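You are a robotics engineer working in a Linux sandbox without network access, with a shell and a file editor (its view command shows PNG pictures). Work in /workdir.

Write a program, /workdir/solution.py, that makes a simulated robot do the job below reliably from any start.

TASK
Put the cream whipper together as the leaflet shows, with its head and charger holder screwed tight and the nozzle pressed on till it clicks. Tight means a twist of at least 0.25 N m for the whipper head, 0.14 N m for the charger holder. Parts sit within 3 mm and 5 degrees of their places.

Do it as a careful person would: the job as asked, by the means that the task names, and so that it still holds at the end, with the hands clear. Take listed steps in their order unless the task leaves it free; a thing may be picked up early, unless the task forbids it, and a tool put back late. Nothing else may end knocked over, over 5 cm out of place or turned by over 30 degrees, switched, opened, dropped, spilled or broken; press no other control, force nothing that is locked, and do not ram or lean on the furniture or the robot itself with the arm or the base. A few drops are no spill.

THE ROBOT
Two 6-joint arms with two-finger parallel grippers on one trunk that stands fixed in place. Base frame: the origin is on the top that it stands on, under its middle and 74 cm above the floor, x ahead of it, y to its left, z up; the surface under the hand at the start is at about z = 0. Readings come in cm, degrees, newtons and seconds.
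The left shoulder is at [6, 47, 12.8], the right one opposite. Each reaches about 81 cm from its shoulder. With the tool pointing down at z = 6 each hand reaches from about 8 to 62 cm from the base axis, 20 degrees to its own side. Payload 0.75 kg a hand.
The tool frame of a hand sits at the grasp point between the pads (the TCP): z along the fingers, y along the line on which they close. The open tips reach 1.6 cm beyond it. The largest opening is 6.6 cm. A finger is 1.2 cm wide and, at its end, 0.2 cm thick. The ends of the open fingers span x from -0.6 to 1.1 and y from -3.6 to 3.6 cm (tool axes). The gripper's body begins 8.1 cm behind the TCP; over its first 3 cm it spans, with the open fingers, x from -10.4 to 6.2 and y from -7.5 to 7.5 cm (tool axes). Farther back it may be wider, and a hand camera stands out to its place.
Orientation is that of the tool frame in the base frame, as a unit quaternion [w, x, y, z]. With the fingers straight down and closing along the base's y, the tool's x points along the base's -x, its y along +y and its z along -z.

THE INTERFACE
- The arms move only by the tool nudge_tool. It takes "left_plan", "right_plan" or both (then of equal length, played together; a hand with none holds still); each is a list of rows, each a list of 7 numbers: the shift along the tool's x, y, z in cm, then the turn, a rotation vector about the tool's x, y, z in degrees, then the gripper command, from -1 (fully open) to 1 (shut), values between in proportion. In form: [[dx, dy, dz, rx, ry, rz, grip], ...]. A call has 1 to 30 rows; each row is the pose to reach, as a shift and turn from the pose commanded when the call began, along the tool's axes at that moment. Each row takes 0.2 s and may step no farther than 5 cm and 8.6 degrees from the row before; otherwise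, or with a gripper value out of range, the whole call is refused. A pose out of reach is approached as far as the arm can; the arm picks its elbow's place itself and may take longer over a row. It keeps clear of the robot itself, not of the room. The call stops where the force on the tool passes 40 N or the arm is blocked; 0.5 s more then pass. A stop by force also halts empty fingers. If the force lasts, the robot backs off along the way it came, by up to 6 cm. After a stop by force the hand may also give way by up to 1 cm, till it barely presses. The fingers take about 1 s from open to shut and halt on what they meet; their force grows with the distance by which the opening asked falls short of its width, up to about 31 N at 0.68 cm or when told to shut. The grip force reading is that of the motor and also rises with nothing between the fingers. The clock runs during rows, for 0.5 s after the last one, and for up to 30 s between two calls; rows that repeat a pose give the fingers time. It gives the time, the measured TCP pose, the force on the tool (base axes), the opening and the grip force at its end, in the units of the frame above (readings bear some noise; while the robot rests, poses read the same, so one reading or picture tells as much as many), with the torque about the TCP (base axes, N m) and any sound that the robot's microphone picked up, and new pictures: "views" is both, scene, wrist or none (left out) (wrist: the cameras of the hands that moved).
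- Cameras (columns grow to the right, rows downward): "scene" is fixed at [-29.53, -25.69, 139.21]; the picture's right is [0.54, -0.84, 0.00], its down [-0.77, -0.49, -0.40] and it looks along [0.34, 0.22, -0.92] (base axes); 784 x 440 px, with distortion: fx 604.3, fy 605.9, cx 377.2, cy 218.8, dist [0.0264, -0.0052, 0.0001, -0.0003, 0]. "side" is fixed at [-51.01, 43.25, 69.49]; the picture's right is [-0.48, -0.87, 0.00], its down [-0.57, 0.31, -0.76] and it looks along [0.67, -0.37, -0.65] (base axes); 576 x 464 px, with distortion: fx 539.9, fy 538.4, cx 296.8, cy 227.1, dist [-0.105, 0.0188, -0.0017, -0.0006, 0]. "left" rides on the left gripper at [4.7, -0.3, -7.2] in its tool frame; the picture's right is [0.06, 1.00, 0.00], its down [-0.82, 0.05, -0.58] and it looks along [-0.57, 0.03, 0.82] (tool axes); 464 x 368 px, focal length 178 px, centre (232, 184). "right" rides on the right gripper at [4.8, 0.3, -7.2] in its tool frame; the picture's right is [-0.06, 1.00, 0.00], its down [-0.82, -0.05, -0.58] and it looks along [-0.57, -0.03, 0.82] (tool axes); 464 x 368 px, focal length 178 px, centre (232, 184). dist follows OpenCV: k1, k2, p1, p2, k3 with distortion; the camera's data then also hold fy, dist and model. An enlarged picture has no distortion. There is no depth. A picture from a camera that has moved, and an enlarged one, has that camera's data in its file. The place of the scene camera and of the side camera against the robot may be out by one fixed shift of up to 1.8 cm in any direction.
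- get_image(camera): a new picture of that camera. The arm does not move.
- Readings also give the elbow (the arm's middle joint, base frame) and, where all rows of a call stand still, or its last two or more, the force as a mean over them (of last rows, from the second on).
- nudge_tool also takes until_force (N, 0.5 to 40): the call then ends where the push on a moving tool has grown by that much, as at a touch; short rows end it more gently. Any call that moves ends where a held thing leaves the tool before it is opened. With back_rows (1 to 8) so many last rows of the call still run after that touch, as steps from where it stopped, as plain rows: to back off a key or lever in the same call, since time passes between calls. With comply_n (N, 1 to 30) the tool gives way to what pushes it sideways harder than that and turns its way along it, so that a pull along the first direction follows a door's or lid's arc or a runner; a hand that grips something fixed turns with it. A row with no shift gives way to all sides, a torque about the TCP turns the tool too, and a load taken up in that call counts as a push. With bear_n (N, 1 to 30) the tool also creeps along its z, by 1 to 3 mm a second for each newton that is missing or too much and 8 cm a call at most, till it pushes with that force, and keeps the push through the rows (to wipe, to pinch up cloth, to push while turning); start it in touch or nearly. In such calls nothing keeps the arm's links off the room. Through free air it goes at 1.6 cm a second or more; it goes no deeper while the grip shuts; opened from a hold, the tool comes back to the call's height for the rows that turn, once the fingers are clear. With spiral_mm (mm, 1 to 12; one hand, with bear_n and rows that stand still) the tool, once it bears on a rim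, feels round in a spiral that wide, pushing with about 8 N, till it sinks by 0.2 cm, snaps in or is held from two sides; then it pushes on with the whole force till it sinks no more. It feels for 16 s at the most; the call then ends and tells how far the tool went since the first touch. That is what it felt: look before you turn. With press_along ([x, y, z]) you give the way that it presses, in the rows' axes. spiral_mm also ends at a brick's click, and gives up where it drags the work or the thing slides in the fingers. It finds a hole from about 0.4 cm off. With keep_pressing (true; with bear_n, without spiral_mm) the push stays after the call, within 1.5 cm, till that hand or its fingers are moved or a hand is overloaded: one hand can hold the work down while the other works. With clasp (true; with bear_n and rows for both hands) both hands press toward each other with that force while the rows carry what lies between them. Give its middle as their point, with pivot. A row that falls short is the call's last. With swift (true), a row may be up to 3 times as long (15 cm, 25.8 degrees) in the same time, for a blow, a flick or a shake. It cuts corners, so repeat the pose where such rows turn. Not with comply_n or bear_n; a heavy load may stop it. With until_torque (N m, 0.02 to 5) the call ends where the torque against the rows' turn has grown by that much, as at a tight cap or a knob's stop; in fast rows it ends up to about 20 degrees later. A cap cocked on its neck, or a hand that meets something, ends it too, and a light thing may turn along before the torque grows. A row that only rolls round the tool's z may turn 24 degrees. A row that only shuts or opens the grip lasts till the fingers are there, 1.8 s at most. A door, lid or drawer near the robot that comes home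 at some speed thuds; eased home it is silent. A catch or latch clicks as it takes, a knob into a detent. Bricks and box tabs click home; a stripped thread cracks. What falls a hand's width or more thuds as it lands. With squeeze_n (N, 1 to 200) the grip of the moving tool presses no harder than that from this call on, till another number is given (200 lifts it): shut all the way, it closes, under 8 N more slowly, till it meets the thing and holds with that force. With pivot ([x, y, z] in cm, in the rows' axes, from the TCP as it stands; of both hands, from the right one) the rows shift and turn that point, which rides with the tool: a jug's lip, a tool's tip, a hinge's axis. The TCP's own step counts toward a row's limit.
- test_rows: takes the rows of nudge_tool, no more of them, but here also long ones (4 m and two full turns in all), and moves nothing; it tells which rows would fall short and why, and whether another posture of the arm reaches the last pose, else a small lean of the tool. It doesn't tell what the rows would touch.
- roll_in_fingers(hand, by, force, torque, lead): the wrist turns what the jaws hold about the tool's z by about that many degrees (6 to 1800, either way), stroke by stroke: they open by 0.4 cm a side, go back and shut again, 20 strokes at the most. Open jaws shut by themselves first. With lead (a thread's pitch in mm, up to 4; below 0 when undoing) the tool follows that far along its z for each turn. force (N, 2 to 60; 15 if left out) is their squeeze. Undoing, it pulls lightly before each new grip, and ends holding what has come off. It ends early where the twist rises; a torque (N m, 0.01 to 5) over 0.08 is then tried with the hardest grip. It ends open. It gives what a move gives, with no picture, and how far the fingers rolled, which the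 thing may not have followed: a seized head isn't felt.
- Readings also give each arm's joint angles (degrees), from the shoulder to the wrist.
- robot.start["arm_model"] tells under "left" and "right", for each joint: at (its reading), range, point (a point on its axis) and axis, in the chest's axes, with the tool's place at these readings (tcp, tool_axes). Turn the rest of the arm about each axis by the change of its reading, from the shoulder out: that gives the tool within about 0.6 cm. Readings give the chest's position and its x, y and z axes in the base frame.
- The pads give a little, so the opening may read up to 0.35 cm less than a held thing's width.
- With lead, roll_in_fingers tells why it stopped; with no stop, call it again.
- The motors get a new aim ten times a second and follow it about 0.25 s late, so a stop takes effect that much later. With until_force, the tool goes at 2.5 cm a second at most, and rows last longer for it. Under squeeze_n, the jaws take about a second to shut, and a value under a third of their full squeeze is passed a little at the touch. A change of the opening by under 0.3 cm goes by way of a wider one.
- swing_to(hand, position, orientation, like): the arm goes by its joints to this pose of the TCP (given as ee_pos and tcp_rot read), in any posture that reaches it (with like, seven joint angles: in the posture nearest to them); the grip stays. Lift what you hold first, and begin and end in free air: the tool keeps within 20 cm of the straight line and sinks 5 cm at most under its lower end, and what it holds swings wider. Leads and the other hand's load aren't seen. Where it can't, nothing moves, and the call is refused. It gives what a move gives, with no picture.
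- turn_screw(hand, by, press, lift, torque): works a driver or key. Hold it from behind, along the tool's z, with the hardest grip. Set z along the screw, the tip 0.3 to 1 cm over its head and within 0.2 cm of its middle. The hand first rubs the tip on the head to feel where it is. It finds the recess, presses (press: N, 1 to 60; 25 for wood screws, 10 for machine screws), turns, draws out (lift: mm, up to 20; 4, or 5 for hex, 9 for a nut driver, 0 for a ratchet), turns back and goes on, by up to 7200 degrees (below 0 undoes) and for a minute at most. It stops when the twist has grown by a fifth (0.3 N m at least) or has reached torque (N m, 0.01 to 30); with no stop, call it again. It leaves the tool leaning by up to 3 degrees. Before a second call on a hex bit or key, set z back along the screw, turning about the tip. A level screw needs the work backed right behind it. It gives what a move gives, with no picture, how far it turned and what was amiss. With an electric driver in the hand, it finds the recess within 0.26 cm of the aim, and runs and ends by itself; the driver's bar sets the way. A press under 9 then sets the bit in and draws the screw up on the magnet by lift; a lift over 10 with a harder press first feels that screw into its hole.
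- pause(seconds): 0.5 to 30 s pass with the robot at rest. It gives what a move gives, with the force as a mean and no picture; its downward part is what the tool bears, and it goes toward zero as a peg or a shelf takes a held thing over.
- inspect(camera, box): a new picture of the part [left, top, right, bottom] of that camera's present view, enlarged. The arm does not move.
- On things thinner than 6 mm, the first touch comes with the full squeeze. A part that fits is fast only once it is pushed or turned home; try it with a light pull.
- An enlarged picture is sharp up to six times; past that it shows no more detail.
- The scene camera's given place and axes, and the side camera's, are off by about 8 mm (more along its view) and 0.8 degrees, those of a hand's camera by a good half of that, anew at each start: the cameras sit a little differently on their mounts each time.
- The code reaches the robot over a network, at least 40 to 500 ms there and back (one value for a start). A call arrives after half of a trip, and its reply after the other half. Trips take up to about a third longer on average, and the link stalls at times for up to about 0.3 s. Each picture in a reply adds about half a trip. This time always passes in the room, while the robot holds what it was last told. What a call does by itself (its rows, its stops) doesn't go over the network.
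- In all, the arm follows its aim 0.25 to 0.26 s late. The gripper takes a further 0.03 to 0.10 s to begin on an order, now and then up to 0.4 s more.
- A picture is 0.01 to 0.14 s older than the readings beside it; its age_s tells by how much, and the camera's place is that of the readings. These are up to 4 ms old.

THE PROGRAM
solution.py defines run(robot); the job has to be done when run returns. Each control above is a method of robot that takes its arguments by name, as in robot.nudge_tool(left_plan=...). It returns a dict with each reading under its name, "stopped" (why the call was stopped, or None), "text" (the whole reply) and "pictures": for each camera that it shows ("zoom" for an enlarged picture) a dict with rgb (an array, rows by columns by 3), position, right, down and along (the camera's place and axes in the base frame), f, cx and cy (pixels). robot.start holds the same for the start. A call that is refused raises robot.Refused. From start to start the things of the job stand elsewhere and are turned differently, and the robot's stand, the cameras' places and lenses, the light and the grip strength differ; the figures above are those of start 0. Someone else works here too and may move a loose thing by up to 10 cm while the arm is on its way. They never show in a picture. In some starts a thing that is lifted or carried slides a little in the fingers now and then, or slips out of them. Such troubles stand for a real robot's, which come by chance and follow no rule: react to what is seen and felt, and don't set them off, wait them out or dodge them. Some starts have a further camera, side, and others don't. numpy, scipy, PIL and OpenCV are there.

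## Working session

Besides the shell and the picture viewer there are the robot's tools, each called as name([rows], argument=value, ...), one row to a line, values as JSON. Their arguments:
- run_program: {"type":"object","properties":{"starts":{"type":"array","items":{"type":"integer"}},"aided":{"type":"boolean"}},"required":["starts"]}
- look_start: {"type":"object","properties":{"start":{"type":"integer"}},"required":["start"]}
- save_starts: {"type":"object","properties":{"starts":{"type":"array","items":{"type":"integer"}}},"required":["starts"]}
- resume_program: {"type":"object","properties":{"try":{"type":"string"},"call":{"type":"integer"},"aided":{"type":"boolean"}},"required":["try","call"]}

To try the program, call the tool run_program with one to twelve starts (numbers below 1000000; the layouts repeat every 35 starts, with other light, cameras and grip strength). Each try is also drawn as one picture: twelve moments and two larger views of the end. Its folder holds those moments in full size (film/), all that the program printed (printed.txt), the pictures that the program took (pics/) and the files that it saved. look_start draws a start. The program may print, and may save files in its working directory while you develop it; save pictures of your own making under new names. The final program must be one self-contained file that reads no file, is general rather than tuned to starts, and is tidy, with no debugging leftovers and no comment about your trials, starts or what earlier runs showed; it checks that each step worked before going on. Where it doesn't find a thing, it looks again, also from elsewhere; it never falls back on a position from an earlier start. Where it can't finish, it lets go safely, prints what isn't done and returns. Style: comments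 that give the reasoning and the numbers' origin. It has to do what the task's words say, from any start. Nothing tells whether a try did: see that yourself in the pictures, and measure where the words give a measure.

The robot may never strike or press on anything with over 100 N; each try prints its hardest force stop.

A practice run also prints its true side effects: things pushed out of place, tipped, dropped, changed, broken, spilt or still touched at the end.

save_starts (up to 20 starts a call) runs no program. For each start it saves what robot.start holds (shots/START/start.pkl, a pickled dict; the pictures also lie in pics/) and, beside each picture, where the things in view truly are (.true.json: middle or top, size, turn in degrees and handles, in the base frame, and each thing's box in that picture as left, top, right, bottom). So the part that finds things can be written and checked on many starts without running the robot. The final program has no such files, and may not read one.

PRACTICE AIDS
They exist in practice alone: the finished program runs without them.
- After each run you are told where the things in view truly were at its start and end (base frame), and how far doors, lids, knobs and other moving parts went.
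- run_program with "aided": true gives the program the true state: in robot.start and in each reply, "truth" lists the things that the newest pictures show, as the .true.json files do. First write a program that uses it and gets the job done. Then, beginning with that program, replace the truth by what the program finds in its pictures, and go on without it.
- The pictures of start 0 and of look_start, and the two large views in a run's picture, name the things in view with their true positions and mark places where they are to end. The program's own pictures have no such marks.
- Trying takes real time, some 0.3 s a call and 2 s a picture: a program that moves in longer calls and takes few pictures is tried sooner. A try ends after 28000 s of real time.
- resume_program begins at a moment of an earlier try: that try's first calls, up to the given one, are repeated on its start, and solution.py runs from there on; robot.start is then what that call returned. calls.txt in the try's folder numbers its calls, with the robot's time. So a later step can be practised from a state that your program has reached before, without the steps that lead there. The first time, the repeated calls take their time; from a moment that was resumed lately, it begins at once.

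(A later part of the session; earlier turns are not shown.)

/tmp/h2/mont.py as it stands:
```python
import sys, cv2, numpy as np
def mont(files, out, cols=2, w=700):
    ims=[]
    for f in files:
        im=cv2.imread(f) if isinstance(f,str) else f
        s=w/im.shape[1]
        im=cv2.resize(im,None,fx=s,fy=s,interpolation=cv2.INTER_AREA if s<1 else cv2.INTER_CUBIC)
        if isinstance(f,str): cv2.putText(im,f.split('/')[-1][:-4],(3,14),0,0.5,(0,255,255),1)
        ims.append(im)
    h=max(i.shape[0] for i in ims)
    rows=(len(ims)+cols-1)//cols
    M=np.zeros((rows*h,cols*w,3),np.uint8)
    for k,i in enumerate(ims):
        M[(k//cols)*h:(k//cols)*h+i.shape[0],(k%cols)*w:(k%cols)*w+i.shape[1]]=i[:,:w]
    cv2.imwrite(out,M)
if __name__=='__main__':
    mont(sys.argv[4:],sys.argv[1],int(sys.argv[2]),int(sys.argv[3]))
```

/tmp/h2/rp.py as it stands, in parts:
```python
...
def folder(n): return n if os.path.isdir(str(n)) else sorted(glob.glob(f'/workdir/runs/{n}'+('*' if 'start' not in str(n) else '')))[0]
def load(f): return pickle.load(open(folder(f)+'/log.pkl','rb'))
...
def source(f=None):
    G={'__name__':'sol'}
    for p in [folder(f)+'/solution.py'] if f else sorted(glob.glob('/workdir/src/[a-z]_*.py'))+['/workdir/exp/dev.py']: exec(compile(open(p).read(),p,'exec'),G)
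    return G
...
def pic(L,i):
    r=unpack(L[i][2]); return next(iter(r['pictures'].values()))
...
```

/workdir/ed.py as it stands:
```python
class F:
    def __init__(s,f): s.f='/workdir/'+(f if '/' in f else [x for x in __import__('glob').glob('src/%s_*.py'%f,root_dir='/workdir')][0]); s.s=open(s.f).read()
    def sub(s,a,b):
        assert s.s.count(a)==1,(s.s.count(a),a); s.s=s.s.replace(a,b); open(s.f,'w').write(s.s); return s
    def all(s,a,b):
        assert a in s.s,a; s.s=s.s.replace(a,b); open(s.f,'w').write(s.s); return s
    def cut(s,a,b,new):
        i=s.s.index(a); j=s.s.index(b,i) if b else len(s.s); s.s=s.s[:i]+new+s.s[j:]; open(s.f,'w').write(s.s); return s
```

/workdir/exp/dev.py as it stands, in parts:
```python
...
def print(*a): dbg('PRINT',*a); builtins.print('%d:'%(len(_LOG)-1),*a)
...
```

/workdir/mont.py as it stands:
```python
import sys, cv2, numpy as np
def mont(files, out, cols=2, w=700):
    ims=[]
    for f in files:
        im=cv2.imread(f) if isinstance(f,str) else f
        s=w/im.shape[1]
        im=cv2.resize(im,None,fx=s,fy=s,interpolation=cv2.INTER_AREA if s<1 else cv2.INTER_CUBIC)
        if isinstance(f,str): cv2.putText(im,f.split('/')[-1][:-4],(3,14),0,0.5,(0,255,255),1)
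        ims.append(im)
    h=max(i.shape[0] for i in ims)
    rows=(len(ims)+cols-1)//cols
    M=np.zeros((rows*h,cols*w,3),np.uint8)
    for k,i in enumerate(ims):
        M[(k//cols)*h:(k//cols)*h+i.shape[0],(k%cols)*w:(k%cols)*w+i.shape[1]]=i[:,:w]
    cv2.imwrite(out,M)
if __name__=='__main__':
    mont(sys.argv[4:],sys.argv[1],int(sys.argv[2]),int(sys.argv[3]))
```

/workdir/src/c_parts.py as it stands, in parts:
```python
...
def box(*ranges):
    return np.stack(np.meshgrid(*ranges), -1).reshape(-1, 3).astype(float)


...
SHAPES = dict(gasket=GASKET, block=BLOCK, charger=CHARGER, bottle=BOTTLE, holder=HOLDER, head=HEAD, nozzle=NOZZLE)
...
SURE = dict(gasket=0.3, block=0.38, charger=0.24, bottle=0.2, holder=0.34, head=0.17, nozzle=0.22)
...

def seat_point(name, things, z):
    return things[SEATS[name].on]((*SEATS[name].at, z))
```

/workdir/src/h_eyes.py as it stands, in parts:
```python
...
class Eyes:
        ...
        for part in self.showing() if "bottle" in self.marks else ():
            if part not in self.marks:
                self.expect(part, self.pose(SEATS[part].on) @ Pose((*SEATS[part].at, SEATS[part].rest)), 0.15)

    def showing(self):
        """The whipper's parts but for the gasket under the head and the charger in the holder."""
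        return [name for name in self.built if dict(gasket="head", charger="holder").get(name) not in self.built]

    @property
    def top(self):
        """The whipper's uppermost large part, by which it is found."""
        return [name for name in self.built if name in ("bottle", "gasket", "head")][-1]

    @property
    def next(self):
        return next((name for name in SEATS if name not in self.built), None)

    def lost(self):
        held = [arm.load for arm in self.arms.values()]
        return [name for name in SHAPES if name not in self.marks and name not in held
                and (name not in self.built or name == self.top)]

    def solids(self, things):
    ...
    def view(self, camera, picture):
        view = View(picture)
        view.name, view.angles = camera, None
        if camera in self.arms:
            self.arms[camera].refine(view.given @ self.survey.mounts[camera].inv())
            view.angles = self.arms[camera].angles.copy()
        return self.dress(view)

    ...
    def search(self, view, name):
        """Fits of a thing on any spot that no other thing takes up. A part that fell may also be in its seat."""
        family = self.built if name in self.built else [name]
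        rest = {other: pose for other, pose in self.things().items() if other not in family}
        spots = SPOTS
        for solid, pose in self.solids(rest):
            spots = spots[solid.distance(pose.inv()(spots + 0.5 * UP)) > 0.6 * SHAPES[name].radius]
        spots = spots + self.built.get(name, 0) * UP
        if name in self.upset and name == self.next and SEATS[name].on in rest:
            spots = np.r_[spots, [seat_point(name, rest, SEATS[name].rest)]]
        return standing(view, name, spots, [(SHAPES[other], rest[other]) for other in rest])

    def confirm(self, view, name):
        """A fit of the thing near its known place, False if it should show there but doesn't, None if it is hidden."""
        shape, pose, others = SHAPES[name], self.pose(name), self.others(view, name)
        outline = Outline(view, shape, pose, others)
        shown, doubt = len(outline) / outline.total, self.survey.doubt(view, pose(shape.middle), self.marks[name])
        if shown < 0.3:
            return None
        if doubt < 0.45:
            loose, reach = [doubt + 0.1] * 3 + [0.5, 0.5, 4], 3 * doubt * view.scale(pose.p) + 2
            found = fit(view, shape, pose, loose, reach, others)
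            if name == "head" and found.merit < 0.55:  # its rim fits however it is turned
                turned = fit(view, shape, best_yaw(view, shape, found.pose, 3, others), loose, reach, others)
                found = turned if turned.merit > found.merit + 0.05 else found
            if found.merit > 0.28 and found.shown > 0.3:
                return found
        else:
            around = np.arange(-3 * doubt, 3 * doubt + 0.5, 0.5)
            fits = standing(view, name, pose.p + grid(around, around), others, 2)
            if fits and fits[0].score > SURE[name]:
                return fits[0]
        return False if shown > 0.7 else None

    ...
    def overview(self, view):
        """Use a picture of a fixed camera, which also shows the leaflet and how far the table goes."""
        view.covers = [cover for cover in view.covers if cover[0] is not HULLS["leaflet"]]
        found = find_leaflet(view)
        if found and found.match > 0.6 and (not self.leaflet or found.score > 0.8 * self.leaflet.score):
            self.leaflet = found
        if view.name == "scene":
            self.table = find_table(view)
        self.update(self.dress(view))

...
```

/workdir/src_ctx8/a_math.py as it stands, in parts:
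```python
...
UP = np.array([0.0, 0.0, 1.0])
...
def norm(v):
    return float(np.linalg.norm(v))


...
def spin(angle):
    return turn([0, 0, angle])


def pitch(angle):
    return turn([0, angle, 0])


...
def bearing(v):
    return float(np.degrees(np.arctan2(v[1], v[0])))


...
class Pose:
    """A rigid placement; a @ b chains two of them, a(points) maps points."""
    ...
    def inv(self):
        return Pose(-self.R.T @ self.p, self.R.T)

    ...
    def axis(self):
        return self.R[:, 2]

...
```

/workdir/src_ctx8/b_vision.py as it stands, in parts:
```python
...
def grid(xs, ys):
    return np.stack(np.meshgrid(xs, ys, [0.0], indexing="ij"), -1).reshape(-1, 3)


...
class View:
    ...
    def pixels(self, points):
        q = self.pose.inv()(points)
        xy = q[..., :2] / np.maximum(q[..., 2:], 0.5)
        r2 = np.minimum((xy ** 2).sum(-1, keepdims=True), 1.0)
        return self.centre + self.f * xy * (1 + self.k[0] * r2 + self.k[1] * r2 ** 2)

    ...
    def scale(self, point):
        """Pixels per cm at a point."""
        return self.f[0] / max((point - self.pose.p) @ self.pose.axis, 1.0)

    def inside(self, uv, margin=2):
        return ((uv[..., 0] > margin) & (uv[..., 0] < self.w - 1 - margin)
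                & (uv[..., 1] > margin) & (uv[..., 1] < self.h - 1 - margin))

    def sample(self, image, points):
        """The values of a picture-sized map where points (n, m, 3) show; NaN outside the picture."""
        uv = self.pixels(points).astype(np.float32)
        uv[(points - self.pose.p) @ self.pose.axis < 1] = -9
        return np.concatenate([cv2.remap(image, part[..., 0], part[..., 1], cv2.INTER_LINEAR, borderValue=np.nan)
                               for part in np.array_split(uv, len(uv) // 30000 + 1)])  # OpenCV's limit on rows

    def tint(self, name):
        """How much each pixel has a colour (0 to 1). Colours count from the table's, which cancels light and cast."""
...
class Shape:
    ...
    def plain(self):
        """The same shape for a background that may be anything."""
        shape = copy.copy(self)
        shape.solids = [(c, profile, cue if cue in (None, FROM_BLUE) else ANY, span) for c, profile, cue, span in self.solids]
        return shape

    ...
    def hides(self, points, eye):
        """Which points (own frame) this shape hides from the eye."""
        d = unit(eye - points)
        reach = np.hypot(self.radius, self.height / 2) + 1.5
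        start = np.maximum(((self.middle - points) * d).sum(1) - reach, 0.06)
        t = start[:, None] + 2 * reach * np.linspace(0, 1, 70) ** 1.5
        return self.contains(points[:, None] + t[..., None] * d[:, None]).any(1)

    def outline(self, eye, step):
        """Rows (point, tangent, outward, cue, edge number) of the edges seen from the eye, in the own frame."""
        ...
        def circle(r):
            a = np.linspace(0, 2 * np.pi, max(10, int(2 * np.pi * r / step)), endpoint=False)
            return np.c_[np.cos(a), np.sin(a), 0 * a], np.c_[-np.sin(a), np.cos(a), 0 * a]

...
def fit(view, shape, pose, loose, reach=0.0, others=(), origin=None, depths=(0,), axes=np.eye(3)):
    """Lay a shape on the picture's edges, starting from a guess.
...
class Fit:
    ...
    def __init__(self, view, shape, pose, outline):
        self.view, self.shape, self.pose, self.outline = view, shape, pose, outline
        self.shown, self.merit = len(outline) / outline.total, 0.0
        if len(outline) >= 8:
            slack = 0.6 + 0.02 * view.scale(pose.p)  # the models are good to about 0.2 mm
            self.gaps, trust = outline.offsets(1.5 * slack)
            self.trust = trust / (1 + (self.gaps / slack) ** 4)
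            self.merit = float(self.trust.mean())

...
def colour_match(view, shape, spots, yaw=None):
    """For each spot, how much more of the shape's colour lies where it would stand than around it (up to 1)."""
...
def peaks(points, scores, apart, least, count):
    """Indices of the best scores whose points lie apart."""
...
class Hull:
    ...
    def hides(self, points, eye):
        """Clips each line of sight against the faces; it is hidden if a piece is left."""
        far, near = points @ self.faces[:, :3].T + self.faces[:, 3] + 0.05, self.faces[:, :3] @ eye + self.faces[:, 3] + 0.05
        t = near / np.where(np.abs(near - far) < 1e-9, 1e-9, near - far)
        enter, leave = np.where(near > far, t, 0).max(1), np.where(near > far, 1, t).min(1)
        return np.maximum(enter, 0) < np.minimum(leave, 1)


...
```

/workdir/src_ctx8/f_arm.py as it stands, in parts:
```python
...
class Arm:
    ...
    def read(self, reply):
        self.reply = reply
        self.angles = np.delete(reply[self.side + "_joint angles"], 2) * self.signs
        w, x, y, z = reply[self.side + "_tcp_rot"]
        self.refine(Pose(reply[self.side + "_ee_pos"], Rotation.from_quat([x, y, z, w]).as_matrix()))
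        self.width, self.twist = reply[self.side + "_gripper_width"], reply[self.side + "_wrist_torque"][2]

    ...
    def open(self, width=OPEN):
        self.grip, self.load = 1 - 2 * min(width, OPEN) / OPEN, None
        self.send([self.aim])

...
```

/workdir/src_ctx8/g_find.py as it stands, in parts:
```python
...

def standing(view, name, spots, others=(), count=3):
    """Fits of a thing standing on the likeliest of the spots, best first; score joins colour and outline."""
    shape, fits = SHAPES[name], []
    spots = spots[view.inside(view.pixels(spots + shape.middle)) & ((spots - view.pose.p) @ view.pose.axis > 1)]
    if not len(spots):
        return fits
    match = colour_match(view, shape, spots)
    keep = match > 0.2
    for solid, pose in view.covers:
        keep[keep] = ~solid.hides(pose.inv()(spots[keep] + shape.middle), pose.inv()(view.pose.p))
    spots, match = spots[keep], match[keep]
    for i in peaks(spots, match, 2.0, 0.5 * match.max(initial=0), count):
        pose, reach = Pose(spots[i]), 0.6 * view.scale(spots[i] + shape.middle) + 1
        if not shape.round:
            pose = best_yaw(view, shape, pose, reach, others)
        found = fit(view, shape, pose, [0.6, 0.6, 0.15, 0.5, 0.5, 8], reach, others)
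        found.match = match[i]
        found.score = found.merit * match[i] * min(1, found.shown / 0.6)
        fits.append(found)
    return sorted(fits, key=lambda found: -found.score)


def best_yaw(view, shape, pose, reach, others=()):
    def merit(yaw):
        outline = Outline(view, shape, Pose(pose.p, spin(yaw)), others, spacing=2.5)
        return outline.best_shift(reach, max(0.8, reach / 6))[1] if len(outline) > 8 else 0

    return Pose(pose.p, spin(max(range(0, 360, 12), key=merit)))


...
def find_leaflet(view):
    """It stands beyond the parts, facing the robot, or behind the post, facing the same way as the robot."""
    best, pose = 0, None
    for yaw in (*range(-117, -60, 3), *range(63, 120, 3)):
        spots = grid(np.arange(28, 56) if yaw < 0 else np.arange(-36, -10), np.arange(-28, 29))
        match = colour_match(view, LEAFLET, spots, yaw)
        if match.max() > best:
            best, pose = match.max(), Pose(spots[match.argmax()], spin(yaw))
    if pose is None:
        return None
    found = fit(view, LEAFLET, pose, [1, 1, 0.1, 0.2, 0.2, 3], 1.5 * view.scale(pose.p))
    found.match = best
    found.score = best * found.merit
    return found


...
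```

View /workdir/v/m.png

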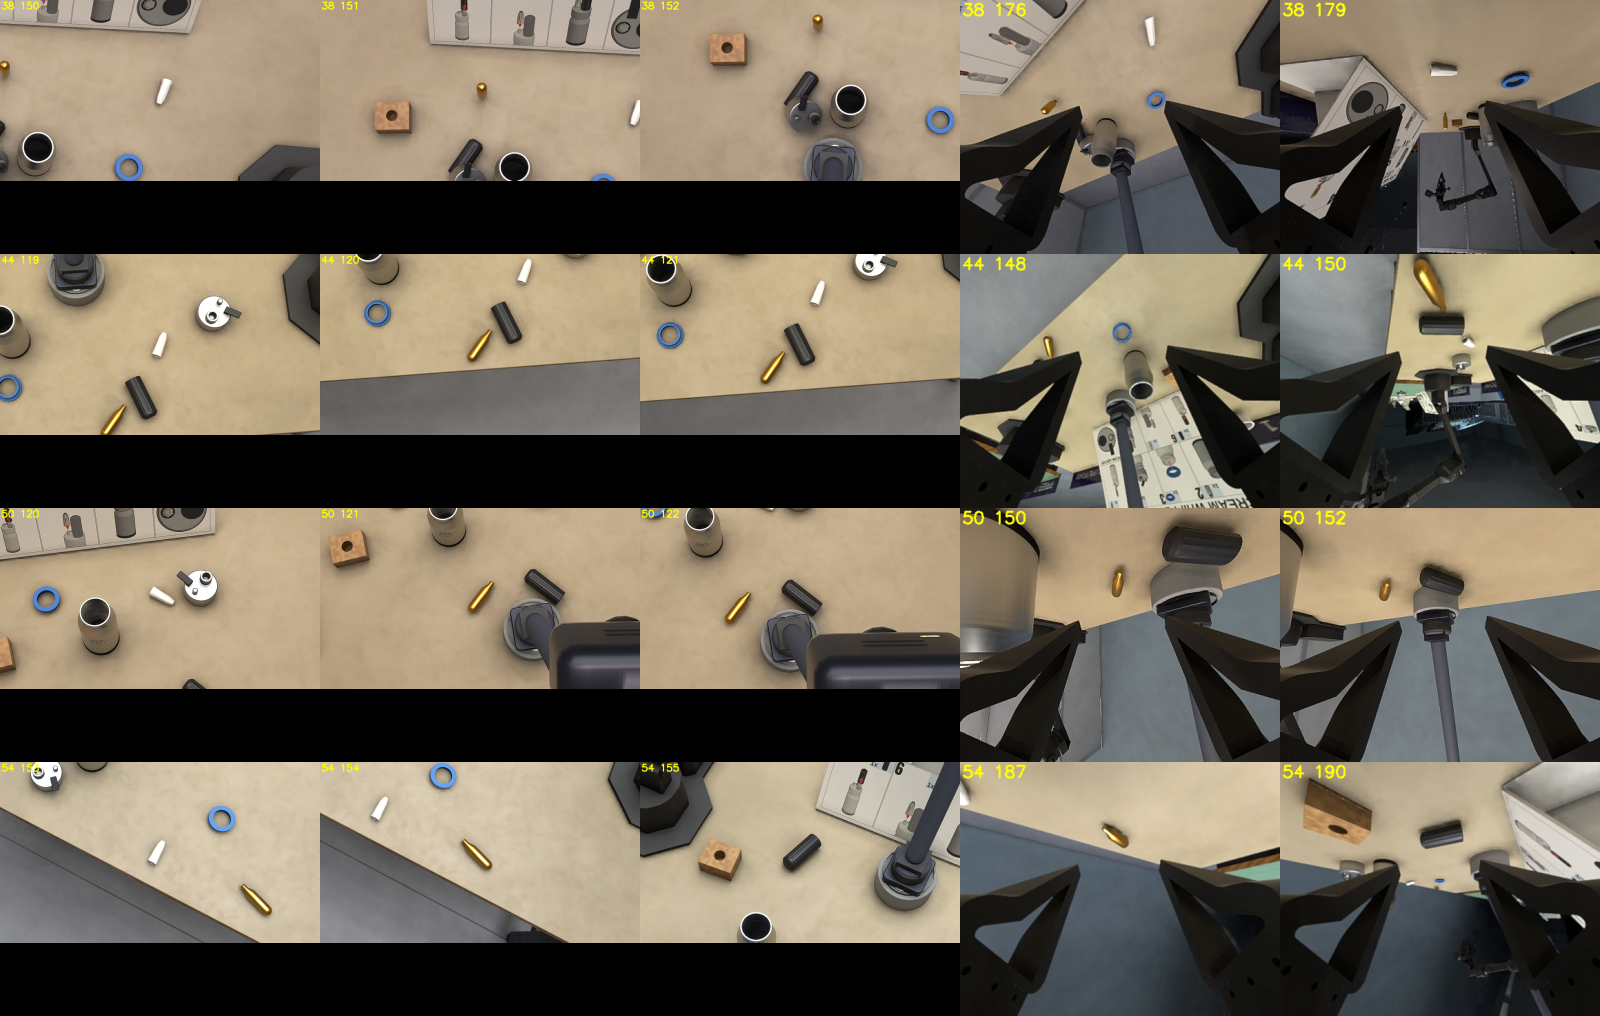

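```bash
cd /workdir && cat > e3.py <<'E'
from ed import F
c=F('c')
c.sub('''def seat_point(name, things, z):''','''# The slim parts topple if they fall: the height of their middle when they lie, and the degrees by which the top dips.
LYING = dict(charger=(0.87, 0), holder=(1.44, 0), nozzle=(0.78, 2.5))


def lies(pose):
    return pose.axis[2] < 0.4


def lying(name, spot, direction):
    """The pose of a toppled part with its middle over a spot and its top toward a direction."""
    height, dip = LYING[name]
    return Pose((*spot[:2], height), spin(direction) @ pitch(90 + dip)) @ Pose(-SHAPES[name].middle)


def seat_point(name, things, z):''')
g=F('g')
g.cut('def standing(view','def best_yaw','''def in_sight(view, spots, offset):
    """The spots over which the picture shows the point at an offset, unhidden."""
    spots = spots[view.inside(view.pixels(spots + offset)) & ((spots - view.pose.p) @ view.pose.axis > 1)]
    for solid, pose in view.covers:
        spots = spots[~solid.hides(pose.inv()(spots + offset), pose.inv()(view.pose.p))]
    return spots


def standing(view, name, spots, others=(), count=3):
    """Fits of a thing standing on the likeliest of the spots; match tells how well its colour is there."""
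    shape, fits = SHAPES[name], []
    spots = in_sight(view, spots[colour_match(view, shape, spots) > 0.2], shape.middle)
    match = colour_match(view, shape, spots)
    for i in peaks(spots, match, 2.0, 0.5 * match.max(initial=0), count):
        pose, reach = Pose(spots[i]), 0.6 * view.scale(spots[i] + shape.middle) + 1
        if not shape.round:
            pose = best_yaw(view, shape, pose, reach, others)
        fits.append(fit(view, shape, pose, [0.6, 0.6, 0.15, 0.5, 0.5, 8], reach, others))
        fits[-1].match = match[i]
    return fits


def toppled(view, name, spots, others=(), count=2):
    """The same for a part that lies, in any direction."""
    shape, flat, directions = SHAPES[name], copy.copy(SHAPES[name]), range(0, 180, 15)
    height, end, side = LYING[name][0], shape.height / 2 + 0.9, 1.5 * shape.radius + 0.3
    flat.colour = (shape.colour[0], box(np.linspace(-0.33, 0.33, 5) * shape.height, (-0.4 * height, 0.4 * height), (height,)),
                   np.r_[box((-end, end), (-0.5, 0.5), (height,)), box((-end / 2, 0, end / 2), (-side, side), (height,))])
    spots = in_sight(view, spots[view.sample(view.tint(shape.colour[0]), (spots + height * UP)[:, None])[:, 0] > 0.4], height * UP)
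    matches = np.array([colour_match(view, flat, spots, direction) for direction in directions])
    match, fits = matches.max(0), []
    for i in peaks(spots, match, 3.0, max(0.2, 0.5 * match.max(initial=0)), count):
        fits.append(either_way(view, name, lying(name, spots[i], directions[matches[:, i].argmax()]), others))
        fits[-1].match = match[i]
    return fits


def either_way(view, name, pose, others):
    """The fit of a lying part near a pose, with its ends as they fit better."""
    shape = SHAPES[name].plain()
    fits = [fit(view, shape, lying(name, pose(shape.middle), bearing(pose.axis) + turned), [0.6, 0.6, 0.05, 0.3, 0.3, 8],
                0.6 * view.scale(pose.p) + 1, others) for turned in (0, 180)]
    best = max(fits, key=lambda found: found.merit)
    best.lead = abs(fits[0].merit - fits[1].merit)
    return best


''')
b=F('b')
b.sub('''        uv = self.pixels(points).astype(np.float32)
        uv[(points''','''        if not len(points):
            return np.zeros(points.shape[:2])
        uv = self.pixels(points).astype(np.float32)
        uv[(points''')
b.sub("self.shown, self.merit = len(outline) / outline.total, 0.0","self.shown, self.merit, self.match = len(outline) / outline.total, 0.0, 0.0")
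b.sub('''    @property
    def all_round(self):''','''    @property
    def score(self):
        """Joins the outline's merit with the colour's match, which a search sets."""
        return self.merit * self.match * min(1, self.shown / 0.6)

    @property
    def all_round(self):''')
g.sub("    found.match = best\n    found.score = best * found.merit\n","    found.match = best\n")
h=F('h')
h.sub("found.score > 0.8 * self.leaflet.score","found.merit * found.match > 0.8 * self.leaflet.merit * self.leaflet.match")
h.sub("        return standing(view, name, spots, [(SHAPES[other], rest[other]) for other in rest])","""        others = [(SHAPES[other], rest[other]) for other in rest]
        return sorted(standing(view, name, spots, others), key=lambda found: -found.score)""")
h.sub("""            fits = standing(view, name, pose.p + grid(around, around), others, 2)
            if fits and fits[0].score > SURE[name]:
                return fits[0]
""","""            found = max(standing(view, name, pose.p + grid(around, around), others, 2), key=lambda found: found.score, default=None)
            if found and found.score > SURE[name]:
                return found
""")
E
python3 e3.py && cat > lv.py <<'E'
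# views of run 031 with lying parts
from rp import *
import io,time
G=source(); N=G['_N']
def job(run):
    f=sorted(glob.glob(folder(run)+'/ck*.pkl'))[-1]
    u=G['_Up'](open(f,'rb')); u.robot=None
    return u.load()
def views(s):
    run=f'031_start{s}'; J=job(run); L=load(run); E=J.eyes
    z=[i for i,(n,k,r) in enumerate(L) if n=='get_image' and k['camera']=='scene']; i0=z[-2]
    last=None
    for i,(n,k,r) in enumerate(L):
        if 'time' in r: last=r
        if i>=i0 and n in('get_image','inspect'):
            for a in J.arms.values(): a.read(last)
            yield i,k['camera']+('Z' if n=='inspect' else ''),E,E.view(k['camera'],pic(L,i)),{N[t['name']]:t for t in r['truth'] if t['name'] in N}
E
cat > t54.py <<'E'
from lv import *
g=type('g',(),G)
for s in (36,38,42,44,50,54):
    for i,cam,E,v,T in views(s):
        out=[]
        for n in G['LYING']:
            if n not in T: continue
            t=T[n]; c=np.array(t['centre']); 
            if not len(G['in_sight'](v,c[None],0*c)): continue
            t0=time.time()
            a=G['toppled'](v,n,G['SPOTS'],(),3); dt=time.time()-t0; b=G['standing'](v,n,G['SPOTS'],(),3)
            mid=G['SHAPES'][n].middle
            near=lambda f:np.linalg.norm((f.pose(mid)-c)[:2])<3.5
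            ta=max([f for f in a if near(f)],key=lambda f:f.score,default=None); fa=max([f.score for f in a if not near(f)],default=0); tb=max([f.score for f in b if near(f)],default=0)
            out.append('%s%s '%(n[:3],'L' if t['tilt']>80 else 'S')+('%.2f*%.2f d%4.0f+%.2f e%.1f'%(ta.merit,ta.match,G['bearing'](ta.pose.axis),ta.lead,np.linalg.norm((ta.pose(mid)-c)[:2])) if ta else '-')+' f%.2f s%.2f'%(fa,tb))
        print(s,i,cam.ljust(6),' | '.join(out))
E
python3 t54.py 2>&1 | head -100
```

```text
36 161 scene  chaS 0.46*0.37 d 156+0.19 e0.5 f0.00 s0.52 | holL 0.71*0.84 d-121+0.03 e0.4 f0.14 s0.13 | nozS - f0.17 s0.29
36 162 sceneZ nozS 0.13*0.57 d-135+0.07 e0.8 f0.16 s0.56
36 163 sceneZ chaS 0.37*0.59 d -26+0.12 e3.3 f0.00 s0.66 | holL 0.74*0.80 d-120+0.13 e0.4 f0.12 s0.11
36 164 sceneZ chaS 0.33*0.58 d -27+0.07 e3.0 f0.00 s0.65 | holL 0.74*0.81 d-120+0.14 e0.4 f0.13 s0.11
36 165 side   chaS 0.35*0.34 d -57+0.01 e2.2 f0.17 s0.29 | holL 0.31*0.78 d 125+0.08 e2.8 f0.22 s0.00 | nozS 0.40*0.80 d 137+0.19 e2.1 f0.18 s0.47
36 166 sideZ  nozS 0.46*0.86 d 137+0.23 e2.1 f0.16 s0.65
36 167 sideZ  chaS 0.26*0.55 d 121+0.05 e2.0 f0.34 s0.38 | holL 0.28*0.70 d  59+0.02 e1.0 f0.17 s0.06
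36 168 sideZ  chaS 0.26*0.54 d 121+0.03 e2.0 f0.34 s0.38 | holL 0.31*0.70 d-126+0.03 e0.8 f0.16 s0.06
36 169 scene  chaS 0.47*0.37 d 156+0.19 e0.5 f0.00 s0.52 | holL 0.71*0.84 d-121+0.03 e0.4 f0.16 s0.13 | nozS - f0.18 s0.28
36 171 left   chaS 0.50*0.60 d-133+0.07 e0.5 f0.00 s0.59 | holL 0.74*0.79 d-120+0.19 e0.3 f0.15 s0.10 | nozS 0.28*0.62 d -81+0.17 e1.3 f0.22 s0.33
36 173 left   chaS 0.15*0.39 d -49+0.05 e0.7 f0.00 s0.67 | holL 0.44*0.65 d-120+0.03 e1.6 f0.14 s0.08
36 175 left   holL 0.72*0.86 d-121+0.18 e0.4 f0.15 s0.00 | nozS 0.50*0.61 d -89+0.29 e1.2 f0.19 s0.29
36 177 left   nozS 0.40*0.79 d -85+0.21 e1.1 f0.24 s0.54
36 180 left   chaS 0.58*0.80 d 159+0.28 e3.0 f0.22 s0.79
36 182 left   chaS - f0.39 s0.55 | holL 0.22*0.70 d-169+0.04 e2.5 f0.12 s0.05 | nozS - f0.13 s0.34
36 186 right  chaS - f0.00 s0.00 | holL 0.78*0.63 d  60+0.27 e0.5 f0.16 s0.00 | nozS 0.36*0.75 d  53+0.25 e1.3 f0.29 s0.42
36 188 right  nozS 0.41*0.74 d   1+0.23 e0.9 f0.19 s0.37
36 190 right  chaS - f0.00 s0.00 | nozS - f0.23 s0.18
36 192 right  chaS - f0.00 s0.00 | holL 0.66*0.56 d  60+0.15 e0.7 f0.27 s0.00 | nozS - f0.24 s0.44
36 195 right  holL 0.26*0.81 d  91+0.14 e1.4 f0.30 s0.02
38 149 scene  chaS 0.31*0.33 d  10+0.01 e1.5 f0.00 s0.62 | holL 0.63*0.78 d -29+0.07 e0.1 f0.17 s0.20 | nozL 0.59*0.99 d -24+0.07 e0.3 f0.14 s0.28
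38 150 sceneZ chaS 0.15*0.47 d 164+0.07 e0.4 f0.00 s0.51 | nozL 0.57*1.00 d 164+0.19 e0.2 f0.00 s0.20
38 151 sceneZ chaS 0.38*0.46 d   8+0.11 e1.0 f0.00 s0.71 | holL 0.64*0.80 d -29+0.17 e0.1 f0.20 s0.15 | nozL 0.60*0.89 d  -8+0.07 e0.4 f0.00 s0.11
38 152 sceneZ chaS 0.39*0.46 d   9+0.11 e1.0 f0.00 s0.71 | holL 0.62*0.78 d -29+0.14 e0.1 f0.16 s0.14
38 153 side   chaS 0.62*0.75 d -46+0.06 e0.8 f0.00 s0.71 | holL 0.35*0.74 d -45+0.04 e0.6 f0.17 s0.18 | nozL 0.59*0.99 d -26+0.16 e0.5 f0.12 s0.13
38 154 sideZ  nozL 0.65*1.00 d 164+0.21 e0.7 f0.29 s0.09
38 155 sideZ  chaS 0.53*0.85 d -46+0.07 e1.6 f0.00 s0.84 | holL 0.38*0.62 d -29+0.04 e1.3 f0.23 s0.14 | nozL 0.38*0.90 d -31+0.08 e0.8 f0.13 s0.14
38 156 sideZ  chaS 0.55*0.85 d -46+0.07 e1.6 f0.00 s0.84 | holL 0.14*0.78 d 138+0.01 e0.2 f0.20 s0.14
38 157 scene  chaS 0.30*0.33 d  10+0.06 e1.5 f0.00 s0.62 | holL 0.62*0.77 d -29+0.07 e0.1 f0.18 s0.19 | nozL 0.59*0.99 d -24+0.07 e0.3 f0.14 s0.28
38 159 left   chaS 0.76*0.50 d -74+0.38 e2.5 f0.58 s0.76 | holL 0.27*0.67 d -78+0.15 e2.0 f0.32 s0.00 | nozL 0.35*0.73 d -73+0.28 e1.4 f0.19 s0.00
38 161 left   chaS 0.82*0.88 d -38+0.28 e2.6 f0.00 s0.76 | holL 0.52*0.58 d 151+0.17 e0.5 f0.07 s0.11
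38 163 left   chaS 0.46*0.66 d -98+0.05 e0.5 f0.00 s0.75 | holL 0.59*0.74 d 151+0.20 e0.2 f0.21 s0.00
38 165 left   chaS 0.55*0.78 d -74+0.10 e2.8 f0.22 s0.84 | holL 0.49*0.67 d -30+0.01 e0.7 f0.11 s0.02 | nozL 0.27*0.64 d-107+0.07 e2.5 f0.15 s0.00
38 168 left   chaS - f0.32 s0.89 | holL 0.27*0.79 d 143+0.07 e0.4 f0.18 s0.00
38 172 right  chaS 0.70*0.76 d  77+0.09 e3.2 f0.25 s0.69 | holL 0.31*0.91 d  97+0.09 e1.3 f0.29 s0.09 | nozL 0.49*0.95 d -21+0.01 e0.0 f0.18 s0.16
38 174 right  chaS 0.81*0.84 d  51+0.14 e2.4 f0.00 s0.73 | nozL 0.51*0.69 d 163+0.03 e0.3 f0.21 s0.28
38 176 right  chaS 0.79*0.89 d -88+0.03 e3.2 f0.00 s0.77 | holL - f0.17 s0.00 | nozL 0.71*0.84 d 164+0.22 e0.2 f0.16 s0.16
38 179 right  chaS - f0.51 s0.64 | holL 0.66*0.67 d 149+0.14 e1.0 f0.28 s0.00 | nozL 0.54*0.84 d 162+0.21 e0.3 f0.27 s0.00
42 137 scene  chaS 0.31*0.43 d  33+0.07 e3.0 f0.00 s0.63 | holL 0.83*0.92 d  47+0.09 e0.4 f0.35 s0.13 | nozL 0.66*1.00 d 144+0.36 e0.6 f0.25 s0.25
42 138 sceneZ holL 0.81*0.90 d  47+0.13 e0.4 f0.22 s0.09 | nozL 0.56*1.00 d 144+0.25 e0.4 f0.00 s0.23
42 139 sceneZ chaS 0.30*0.51 d  35+0.10 e2.9 f0.00 s0.69
42 140 sceneZ holL 0.81*0.90 d  47+0.13 e0.4 f0.17 s0.10 | nozL 0.58*1.00 d 145+0.31 e0.4 f0.28 s0.20
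42 141 side   chaS - f0.57 s0.58 | holL 0.92*0.88 d  47+0.15 e1.1 f0.20 s0.03 | nozL 0.55*0.97 d -46+0.15 e1.1 f0.24 s0.21
42 142 sideZ  holL 0.83*0.90 d  48+0.19 e1.1 f0.22 s0.02 | nozL 0.43*1.00 d -43+0.11 e1.1 f0.13 s0.18
42 143 sideZ  chaS - f0.70 s0.80
42 144 sideZ  holL 0.79*0.90 d  48+0.19 e1.1 f0.17 s0.02 | nozL 0.62*1.00 d 144+0.19 e1.1 f0.19 s0.18
42 145 scene  chaS 0.31*0.43 d  33+0.08 e3.0 f0.00 s0.63 | holL 0.83*0.92 d  47+0.09 e0.4 f0.35 s0.14 | nozL 0.66*1.00 d 144+0.37 e0.6 f0.25 s0.25
42 147 left   chaS 0.78*0.63 d -99+0.19 e2.6 f0.45 s0.60 | nozL 0.47*0.99 d 148+0.13 e0.4 f0.27 s0.07
42 149 left   holL 0.82*0.98 d  47+0.09 e0.5 f0.28 s0.25
42 151 left   
42 153 left   holL 0.32*0.89 d-150+0.28 e1.4 f0.13 s0.06 | nozL 0.44*0.88 d 153+0.23 e0.9 f0.14 s0.00
42 156 left   chaS 0.52*0.74 d-139+0.20 e2.8 f0.19 s0.80
42 160 right  holL 0.27*0.70 d 105+0.03 e3.2 f0.14 s0.00 | nozL 0.20*0.72 d 109+0.09 e1.1 f0.18 s0.00
42 162 right  chaS 0.19*0.40 d -27+0.04 e1.6 f0.00 s0.71
42 164 right  holL - f0.27 s0.00 | nozL 0.24*0.62 d-150+0.06 e3.4 f0.20 s0.00
42 167 right  chaS 0.54*0.74 d  37+0.06 e2.7 f0.21 s0.66 | nozL 0.43*0.60 d 151+0.12 e0.8 f0.37 s0.00
44 118 scene  chaL 0.87*0.62 d -39+0.24 e0.1 f0.00 s0.36 | holL 0.80*0.94 d  21+0.05 e0.1 f0.30 s0.21 | nozL 0.59*0.99 d 155+0.24 e0.5 f0.20 s0.31
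44 119 sceneZ chaL 0.50*0.79 d 142+0.16 e0.2 f0.00 s0.36 | holL 0.78*0.91 d  21+0.09 e0.1 f0.18 s0.10 | nozL 0.59*1.00 d 155+0.30 e0.2 f0.13 s0.21
44 120 sceneZ chaL 0.50*0.80 d 142+0.24 e0.1 f0.00 s0.52 | holL 0.79*0.90 d  21+0.10 e0.1 f0.11 s0.10 | nozL 0.59*1.00 d 155+0.28 e0.2 f0.00 s0.25
44 121 sceneZ chaL 0.48*0.80 d 142+0.20 e0.1 f0.00 s0.49 | holL 0.79*0.90 d  21+0.09 e0.1 f0.28 s0.11 | nozL 0.61*1.00 d 155+0.31 e0.2 f0.19 s0.21
44 122 side   chaL 0.83*0.66 d -38+0.30 e1.9 f0.00 s0.21 | holL 0.81*0.74 d  21+0.31 e1.9 f0.18 s0.00 | nozL 0.64*0.98 d -33+0.19 e2.1 f0.16 s0.15
44 123 sideZ  chaL 0.45*0.85 d -45+0.06 e1.7 f0.00 s0.27 | holL 0.49*0.78 d  22+0.07 e1.5 f0.07 s0.02 | nozL 0.52*1.00 d 156+0.17 e1.9 f0.16 s0.10
44 124 sideZ  chaL 0.44*0.85 d -46+0.08 e1.7 f0.00 s0.24 | holL 0.48*0.77 d  22+0.06 e1.4 f0.11 s0.00 | nozL 0.56*1.00 d 156+0.23 e1.8 f0.00 s0.09
44 125 sideZ  chaL 0.45*0.86 d -46+0.08 e1.7 f0.00 s0.25 | holL 0.48*0.78 d  22+0.05 e1.4 f0.11 s0.00 | nozL 0.51*1.00 d 156+0.19 e1.8 f0.19 s0.10
44 126 scene  chaL 0.87*0.62 d -39+0.24 e0.1 f0.00 s0.36 | holL 0.80*0.93 d  21+0.05 e0.1 f0.30 s0.21 | nozL 0.58*0.98 d 156+0.24 e0.5 f0.25 s0.31
44 128 left   chaL 0.70*0.54 d -39+0.21 e0.2 f0.00 s0.09 | holL 0.77*0.79 d  22+0.10 e0.1 f0.15 s0.09 | nozL 0.63*0.98 d -36+0.21 e0.1 f0.20 s0.12
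44 130 left   chaL 0.78*0.62 d -39+0.24 e0.2 f0.00 s0.35 | holL 0.84*0.82 d  21+0.17 e0.1 f0.09 s0.10 | nozL 0.59*0.99 d 156+0.01 e0.1 f0.21 s0.25
44 132 left   chaL 0.82*0.56 d -39+0.26 e0.2 f0.00 s0.12 | holL 0.73*0.93 d  21+0.02 e0.1 f0.15 s0.10 | nozL 0.57*0.97 d 154+0.23 e0.5 f0.19 s0.13
44 134 left   holL 0.96*1.00 d-159+0.38 e0.7 f0.27 s0.22 | nozL 0.21*0.90 d 176+0.03 e0.5 f0.26 s0.00
44 137 left   chaL 0.48*0.72 d -30+0.04 e0.4 f0.00 s0.00 | holL 0.93*0.86 d  21+0.71 e0.2 f0.14 s0.01
44 140 left   chaL 0.55*0.77 d -31+0.02 e0.1 f0.00 s0.03 | holL 0.94*0.89 d-159+0.55 e0.9 f0.19 s0.18 | nozL 0.33*0.87 d 157+0.08 e0.4 f0.26 s0.00
44 144 right  chaL 0.67*0.50 d -37+0.10 e0.2 f0.00 s0.00 | holL 0.35*0.73 d  51+0.03 e1.4 f0.13 s0.00 | nozL 0.42*0.83 d 158+0.07 e0.3 f0.18 s0.00
44 146 right  chaL 0.63*0.55 d -37+0.09 e0.2 f0.00 s0.00 | holL 0.33*0.75 d  49+0.18 e1.4 f0.12 s0.00
44 148 right  chaL 0.92*0.70 d -39+0.24 e0.1 f0.00 s0.06
44 150 right  chaL 0.44*0.80 d 132+0.10 e1.0 f0.00 s0.00 | holL 0.79*0.73 d  20+0.40 e0.1 f0.15 s0.00 | nozL 0.52*0.89 d 150+0.23 e0.4 f0.20 s0.00
50 119 scene  chaL 0.78*0.54 d 134+0.16 e0.6 f0.00 s0.18 | holL 0.78*0.83 d  42+0.03 e0.5 f0.19 s0.18 | nozL 0.48*0.98 d  45+0.10 e0.7 f0.17 s0.22
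50 120 sceneZ nozL 0.67*1.00 d-129+0.29 e0.7 f0.20 s0.21
50 121 sceneZ chaL 0.93*0.73 d 134+0.44 e0.6 f0.00 s0.20 | holL 0.81*0.76 d  43+0.14 e0.6 f0.17 s0.13
50 122 sceneZ chaL 0.93*0.72 d 134+0.45 e0.6 f0.00 s0.20 | holL 0.81*0.76 d  43+0.14 e0.6 f0.08 s0.14
50 123 side   chaL 0.64*0.47 d 126+0.03 e0.6 f0.00 s0.00 | holL 0.85*0.77 d  43+0.17 e0.6 f0.26 s0.13 | nozL 0.54*0.94 d  54+0.15 e1.2 f0.22 s0.28
50 124 sideZ  chaL 0.46*0.73 d -59+0.03 e0.7 f0.00 s0.00 | holL 0.87*0.89 d  43+0.15 e0.6 f0.16 s0.11 | nozL 0.48*0.96 d-129+0.10 e0.6 f0.22 s0.27
50 125 sideZ  chaL 0.53*0.71 d 127+0.18 e0.5 f0.00 s0.02 | holL 0.88*0.78 d  43+0.44 e0.6 f0.04 s0.11 | nozL 0.46*0.95 d-129+0.05 e0.6 f0.22 s0.28
50 126 sideZ  chaL 0.50*0.70 d 126+0.14 e0.5 f0.00 s0.02 | holL 0.88*0.77 d  43+0.44 e0.6 f0.08 s0.12 | nozL 0.43*0.97 d-129+0.05 e0.6 f0.20 s0.26
50 127 scene  chaL 0.80*0.55 d 135+0.20 e0.6 f0.00 s0.19 | holL 0.78*0.83 d  42+0.03 e0.5 f0.25 s0.18 | nozL 0.46*0.98 d  46+0.08 e0.8 f0.17 s0.22
50 129 left   chaL 0.86*0.65 d 134+0.29 e0.6 f0.00 s0.00 | holL 0.41*0.58 d-105+0.07 e1.0 f0.14 s0.00 | nozL 0.31*0.51 d -65+0.09 e2.0 f0.22 s0.00
50 131 left   chaL 0.90*0.58 d 134+0.38 e0.6 f0.00 s0.12 | holL 0.20*0.78 d-105+0.03 e0.8 f0.26 s0.07 | nozL 0.33*0.95 d  42+0.05 e0.9 f0.22 s0.00
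50 133 left   chaL 0.81*0.64 d 132+0.12 e0.7 f0.00 s0.00 | holL 0.85*0.73 d-138+0.18 e0.4 f0.15 s0.34 | nozL 0.52*0.94 d-131+0.20 e0.8 f0.17 s0.09
50 135 left   chaL - f0.00 s0.00 | holL 0.88*0.62 d-138+0.19 e0.5 f0.29 s0.00 | nozL 0.61*0.86 d-129+0.33 e0.7 f0.15 s0.00
50 138 left   chaL 0.80*0.84 d 134+0.08 e0.7 f0.00 s0.00 | holL - f0.16 s0.07 | nozL - f0.21 s0.00
50 142 right  chaL 0.71*0.76 d 137+0.14 e0.8 f0.00 s0.03 | holL 0.86*0.66 d  42+0.18 e0.6 f0.12 s0.00 | nozL 0.61*0.81 d  52+0.19 e1.4 f0.29 s0.00
50 144 right  chaL 0.68*0.71 d 126+0.17 e0.5 f0.00 s0.05 | holL 0.93*0.78 d  42+0.29 e0.6 f0.11 s0.06 | nozL 0.57*0.98 d  44+0.18 e1.2 f0.21 s0.35
50 146 right  chaL 0.82*0.90 d 135+0.25 e0.8 f0.00 s0.14 | holL 0.80*0.73 d  42+0.11 e0.6 f0.10 s0.00 | nozL 0.58*0.98 d  46+0.02 e0.7 f0.18 s0.13
50 148 right  chaL 0.80*0.64 d 134+0.10 e0.6 f0.00 s0.00 | holL 0.34*0.74 d  24+0.15 e0.7 f0.16 s0.00 | nozL 0.44*0.64 d  62+0.09 e1.3 f0.18 s0.00
50 150 right  chaL 0.88*0.93 d 134+0.27 e0.5 f0.00 s0.12 | holL 0.12*0.63 d 170+0.03 e2.6 f0.11 s0.00
50 152 right  chaL 0.82*0.90 d 134+0.17 e0.5 f0.00 s0.00 | holL 0.25*0.61 d 178+0.12 e2.4 f0.08 s0.00
54 152 scene  chaL 0.84*0.40 d  68+0.20 e0.8 f0.10 s0.12 | holL 0.80*0.94 d 162+0.08 e0.4 f0.16 s0.14 | nozL 0.41*0.92 d 177+0.04 e0.7 f0.23 s0.27
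54 153 sceneZ chaL 0.52*0.69 d  74+0.19 e0.9 f0.00 s0.12 | nozL 0.52*0.98 d 178+0.27 e0.7 f0.15 s0.28
54 154 sceneZ chaL 0.54*0.67 d-111+0.04 e0.8 f0.00 s0.11 | nozL 0.52*0.96 d 178+0.26 e0.7 f0.00 s0.29
54 155 sceneZ holL 0.66*0.92 d -18+0.02 e0.2 f0.19 s0.07
54 156 side   chaL 0.61*0.76 d  75+0.13 e0.8 f0.00 s0.04 | holL 0.94*0.86 d 162+0.48 e1.7 f0.18 s0.21 | nozL 0.62*0.93 d 173+0.28 e1.0 f0.20 s0.05
```

```bash
cd /workdir && cat > t55.py <<'E'
from lv import *
ims=[]
W={44:(120,134,137,140,130),50:(121,133,135,146),54:(154,155)}
for s in W:
    for i,cam,E,v,T in views(s):
        if i not in W[s]: continue
        for n in ('holder','charger','nozzle')[:3 if cam[-1]=='Z' else 1]:
            if n not in T: continue
            c=np.array(T[n]['centre']); uv=v.pixels(c); r=5.5*v.scale(c)
            if not v.inside(uv): continue
            M=np.array([[150/r,0,150-uv[0]*150/r],[0,150/r,150-uv[1]*150/r]])
            im=np.clip(cv2.warpAffine(v.rgb[...,::-1],M,(300,300),flags=cv2.INTER_CUBIC)*(1.8 if n=='holder' else 1.1),0,255).astype('u1')
            q=v.pixels(c+4.5*G['spin'](T[n]['yaw']+90)[:,0]); q=M@[*q,1]; cv2.circle(im,tuple(np.int32(q)),4,(0,0,255),-1)
            cv2.putText(im,f'{s} {i}',(3,18),0,.6,(255,0,0),2); ims.append(im)
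mont(ims,'v/m.png',5,300)
E
python3 t55.py
```

```text
(no output)
```

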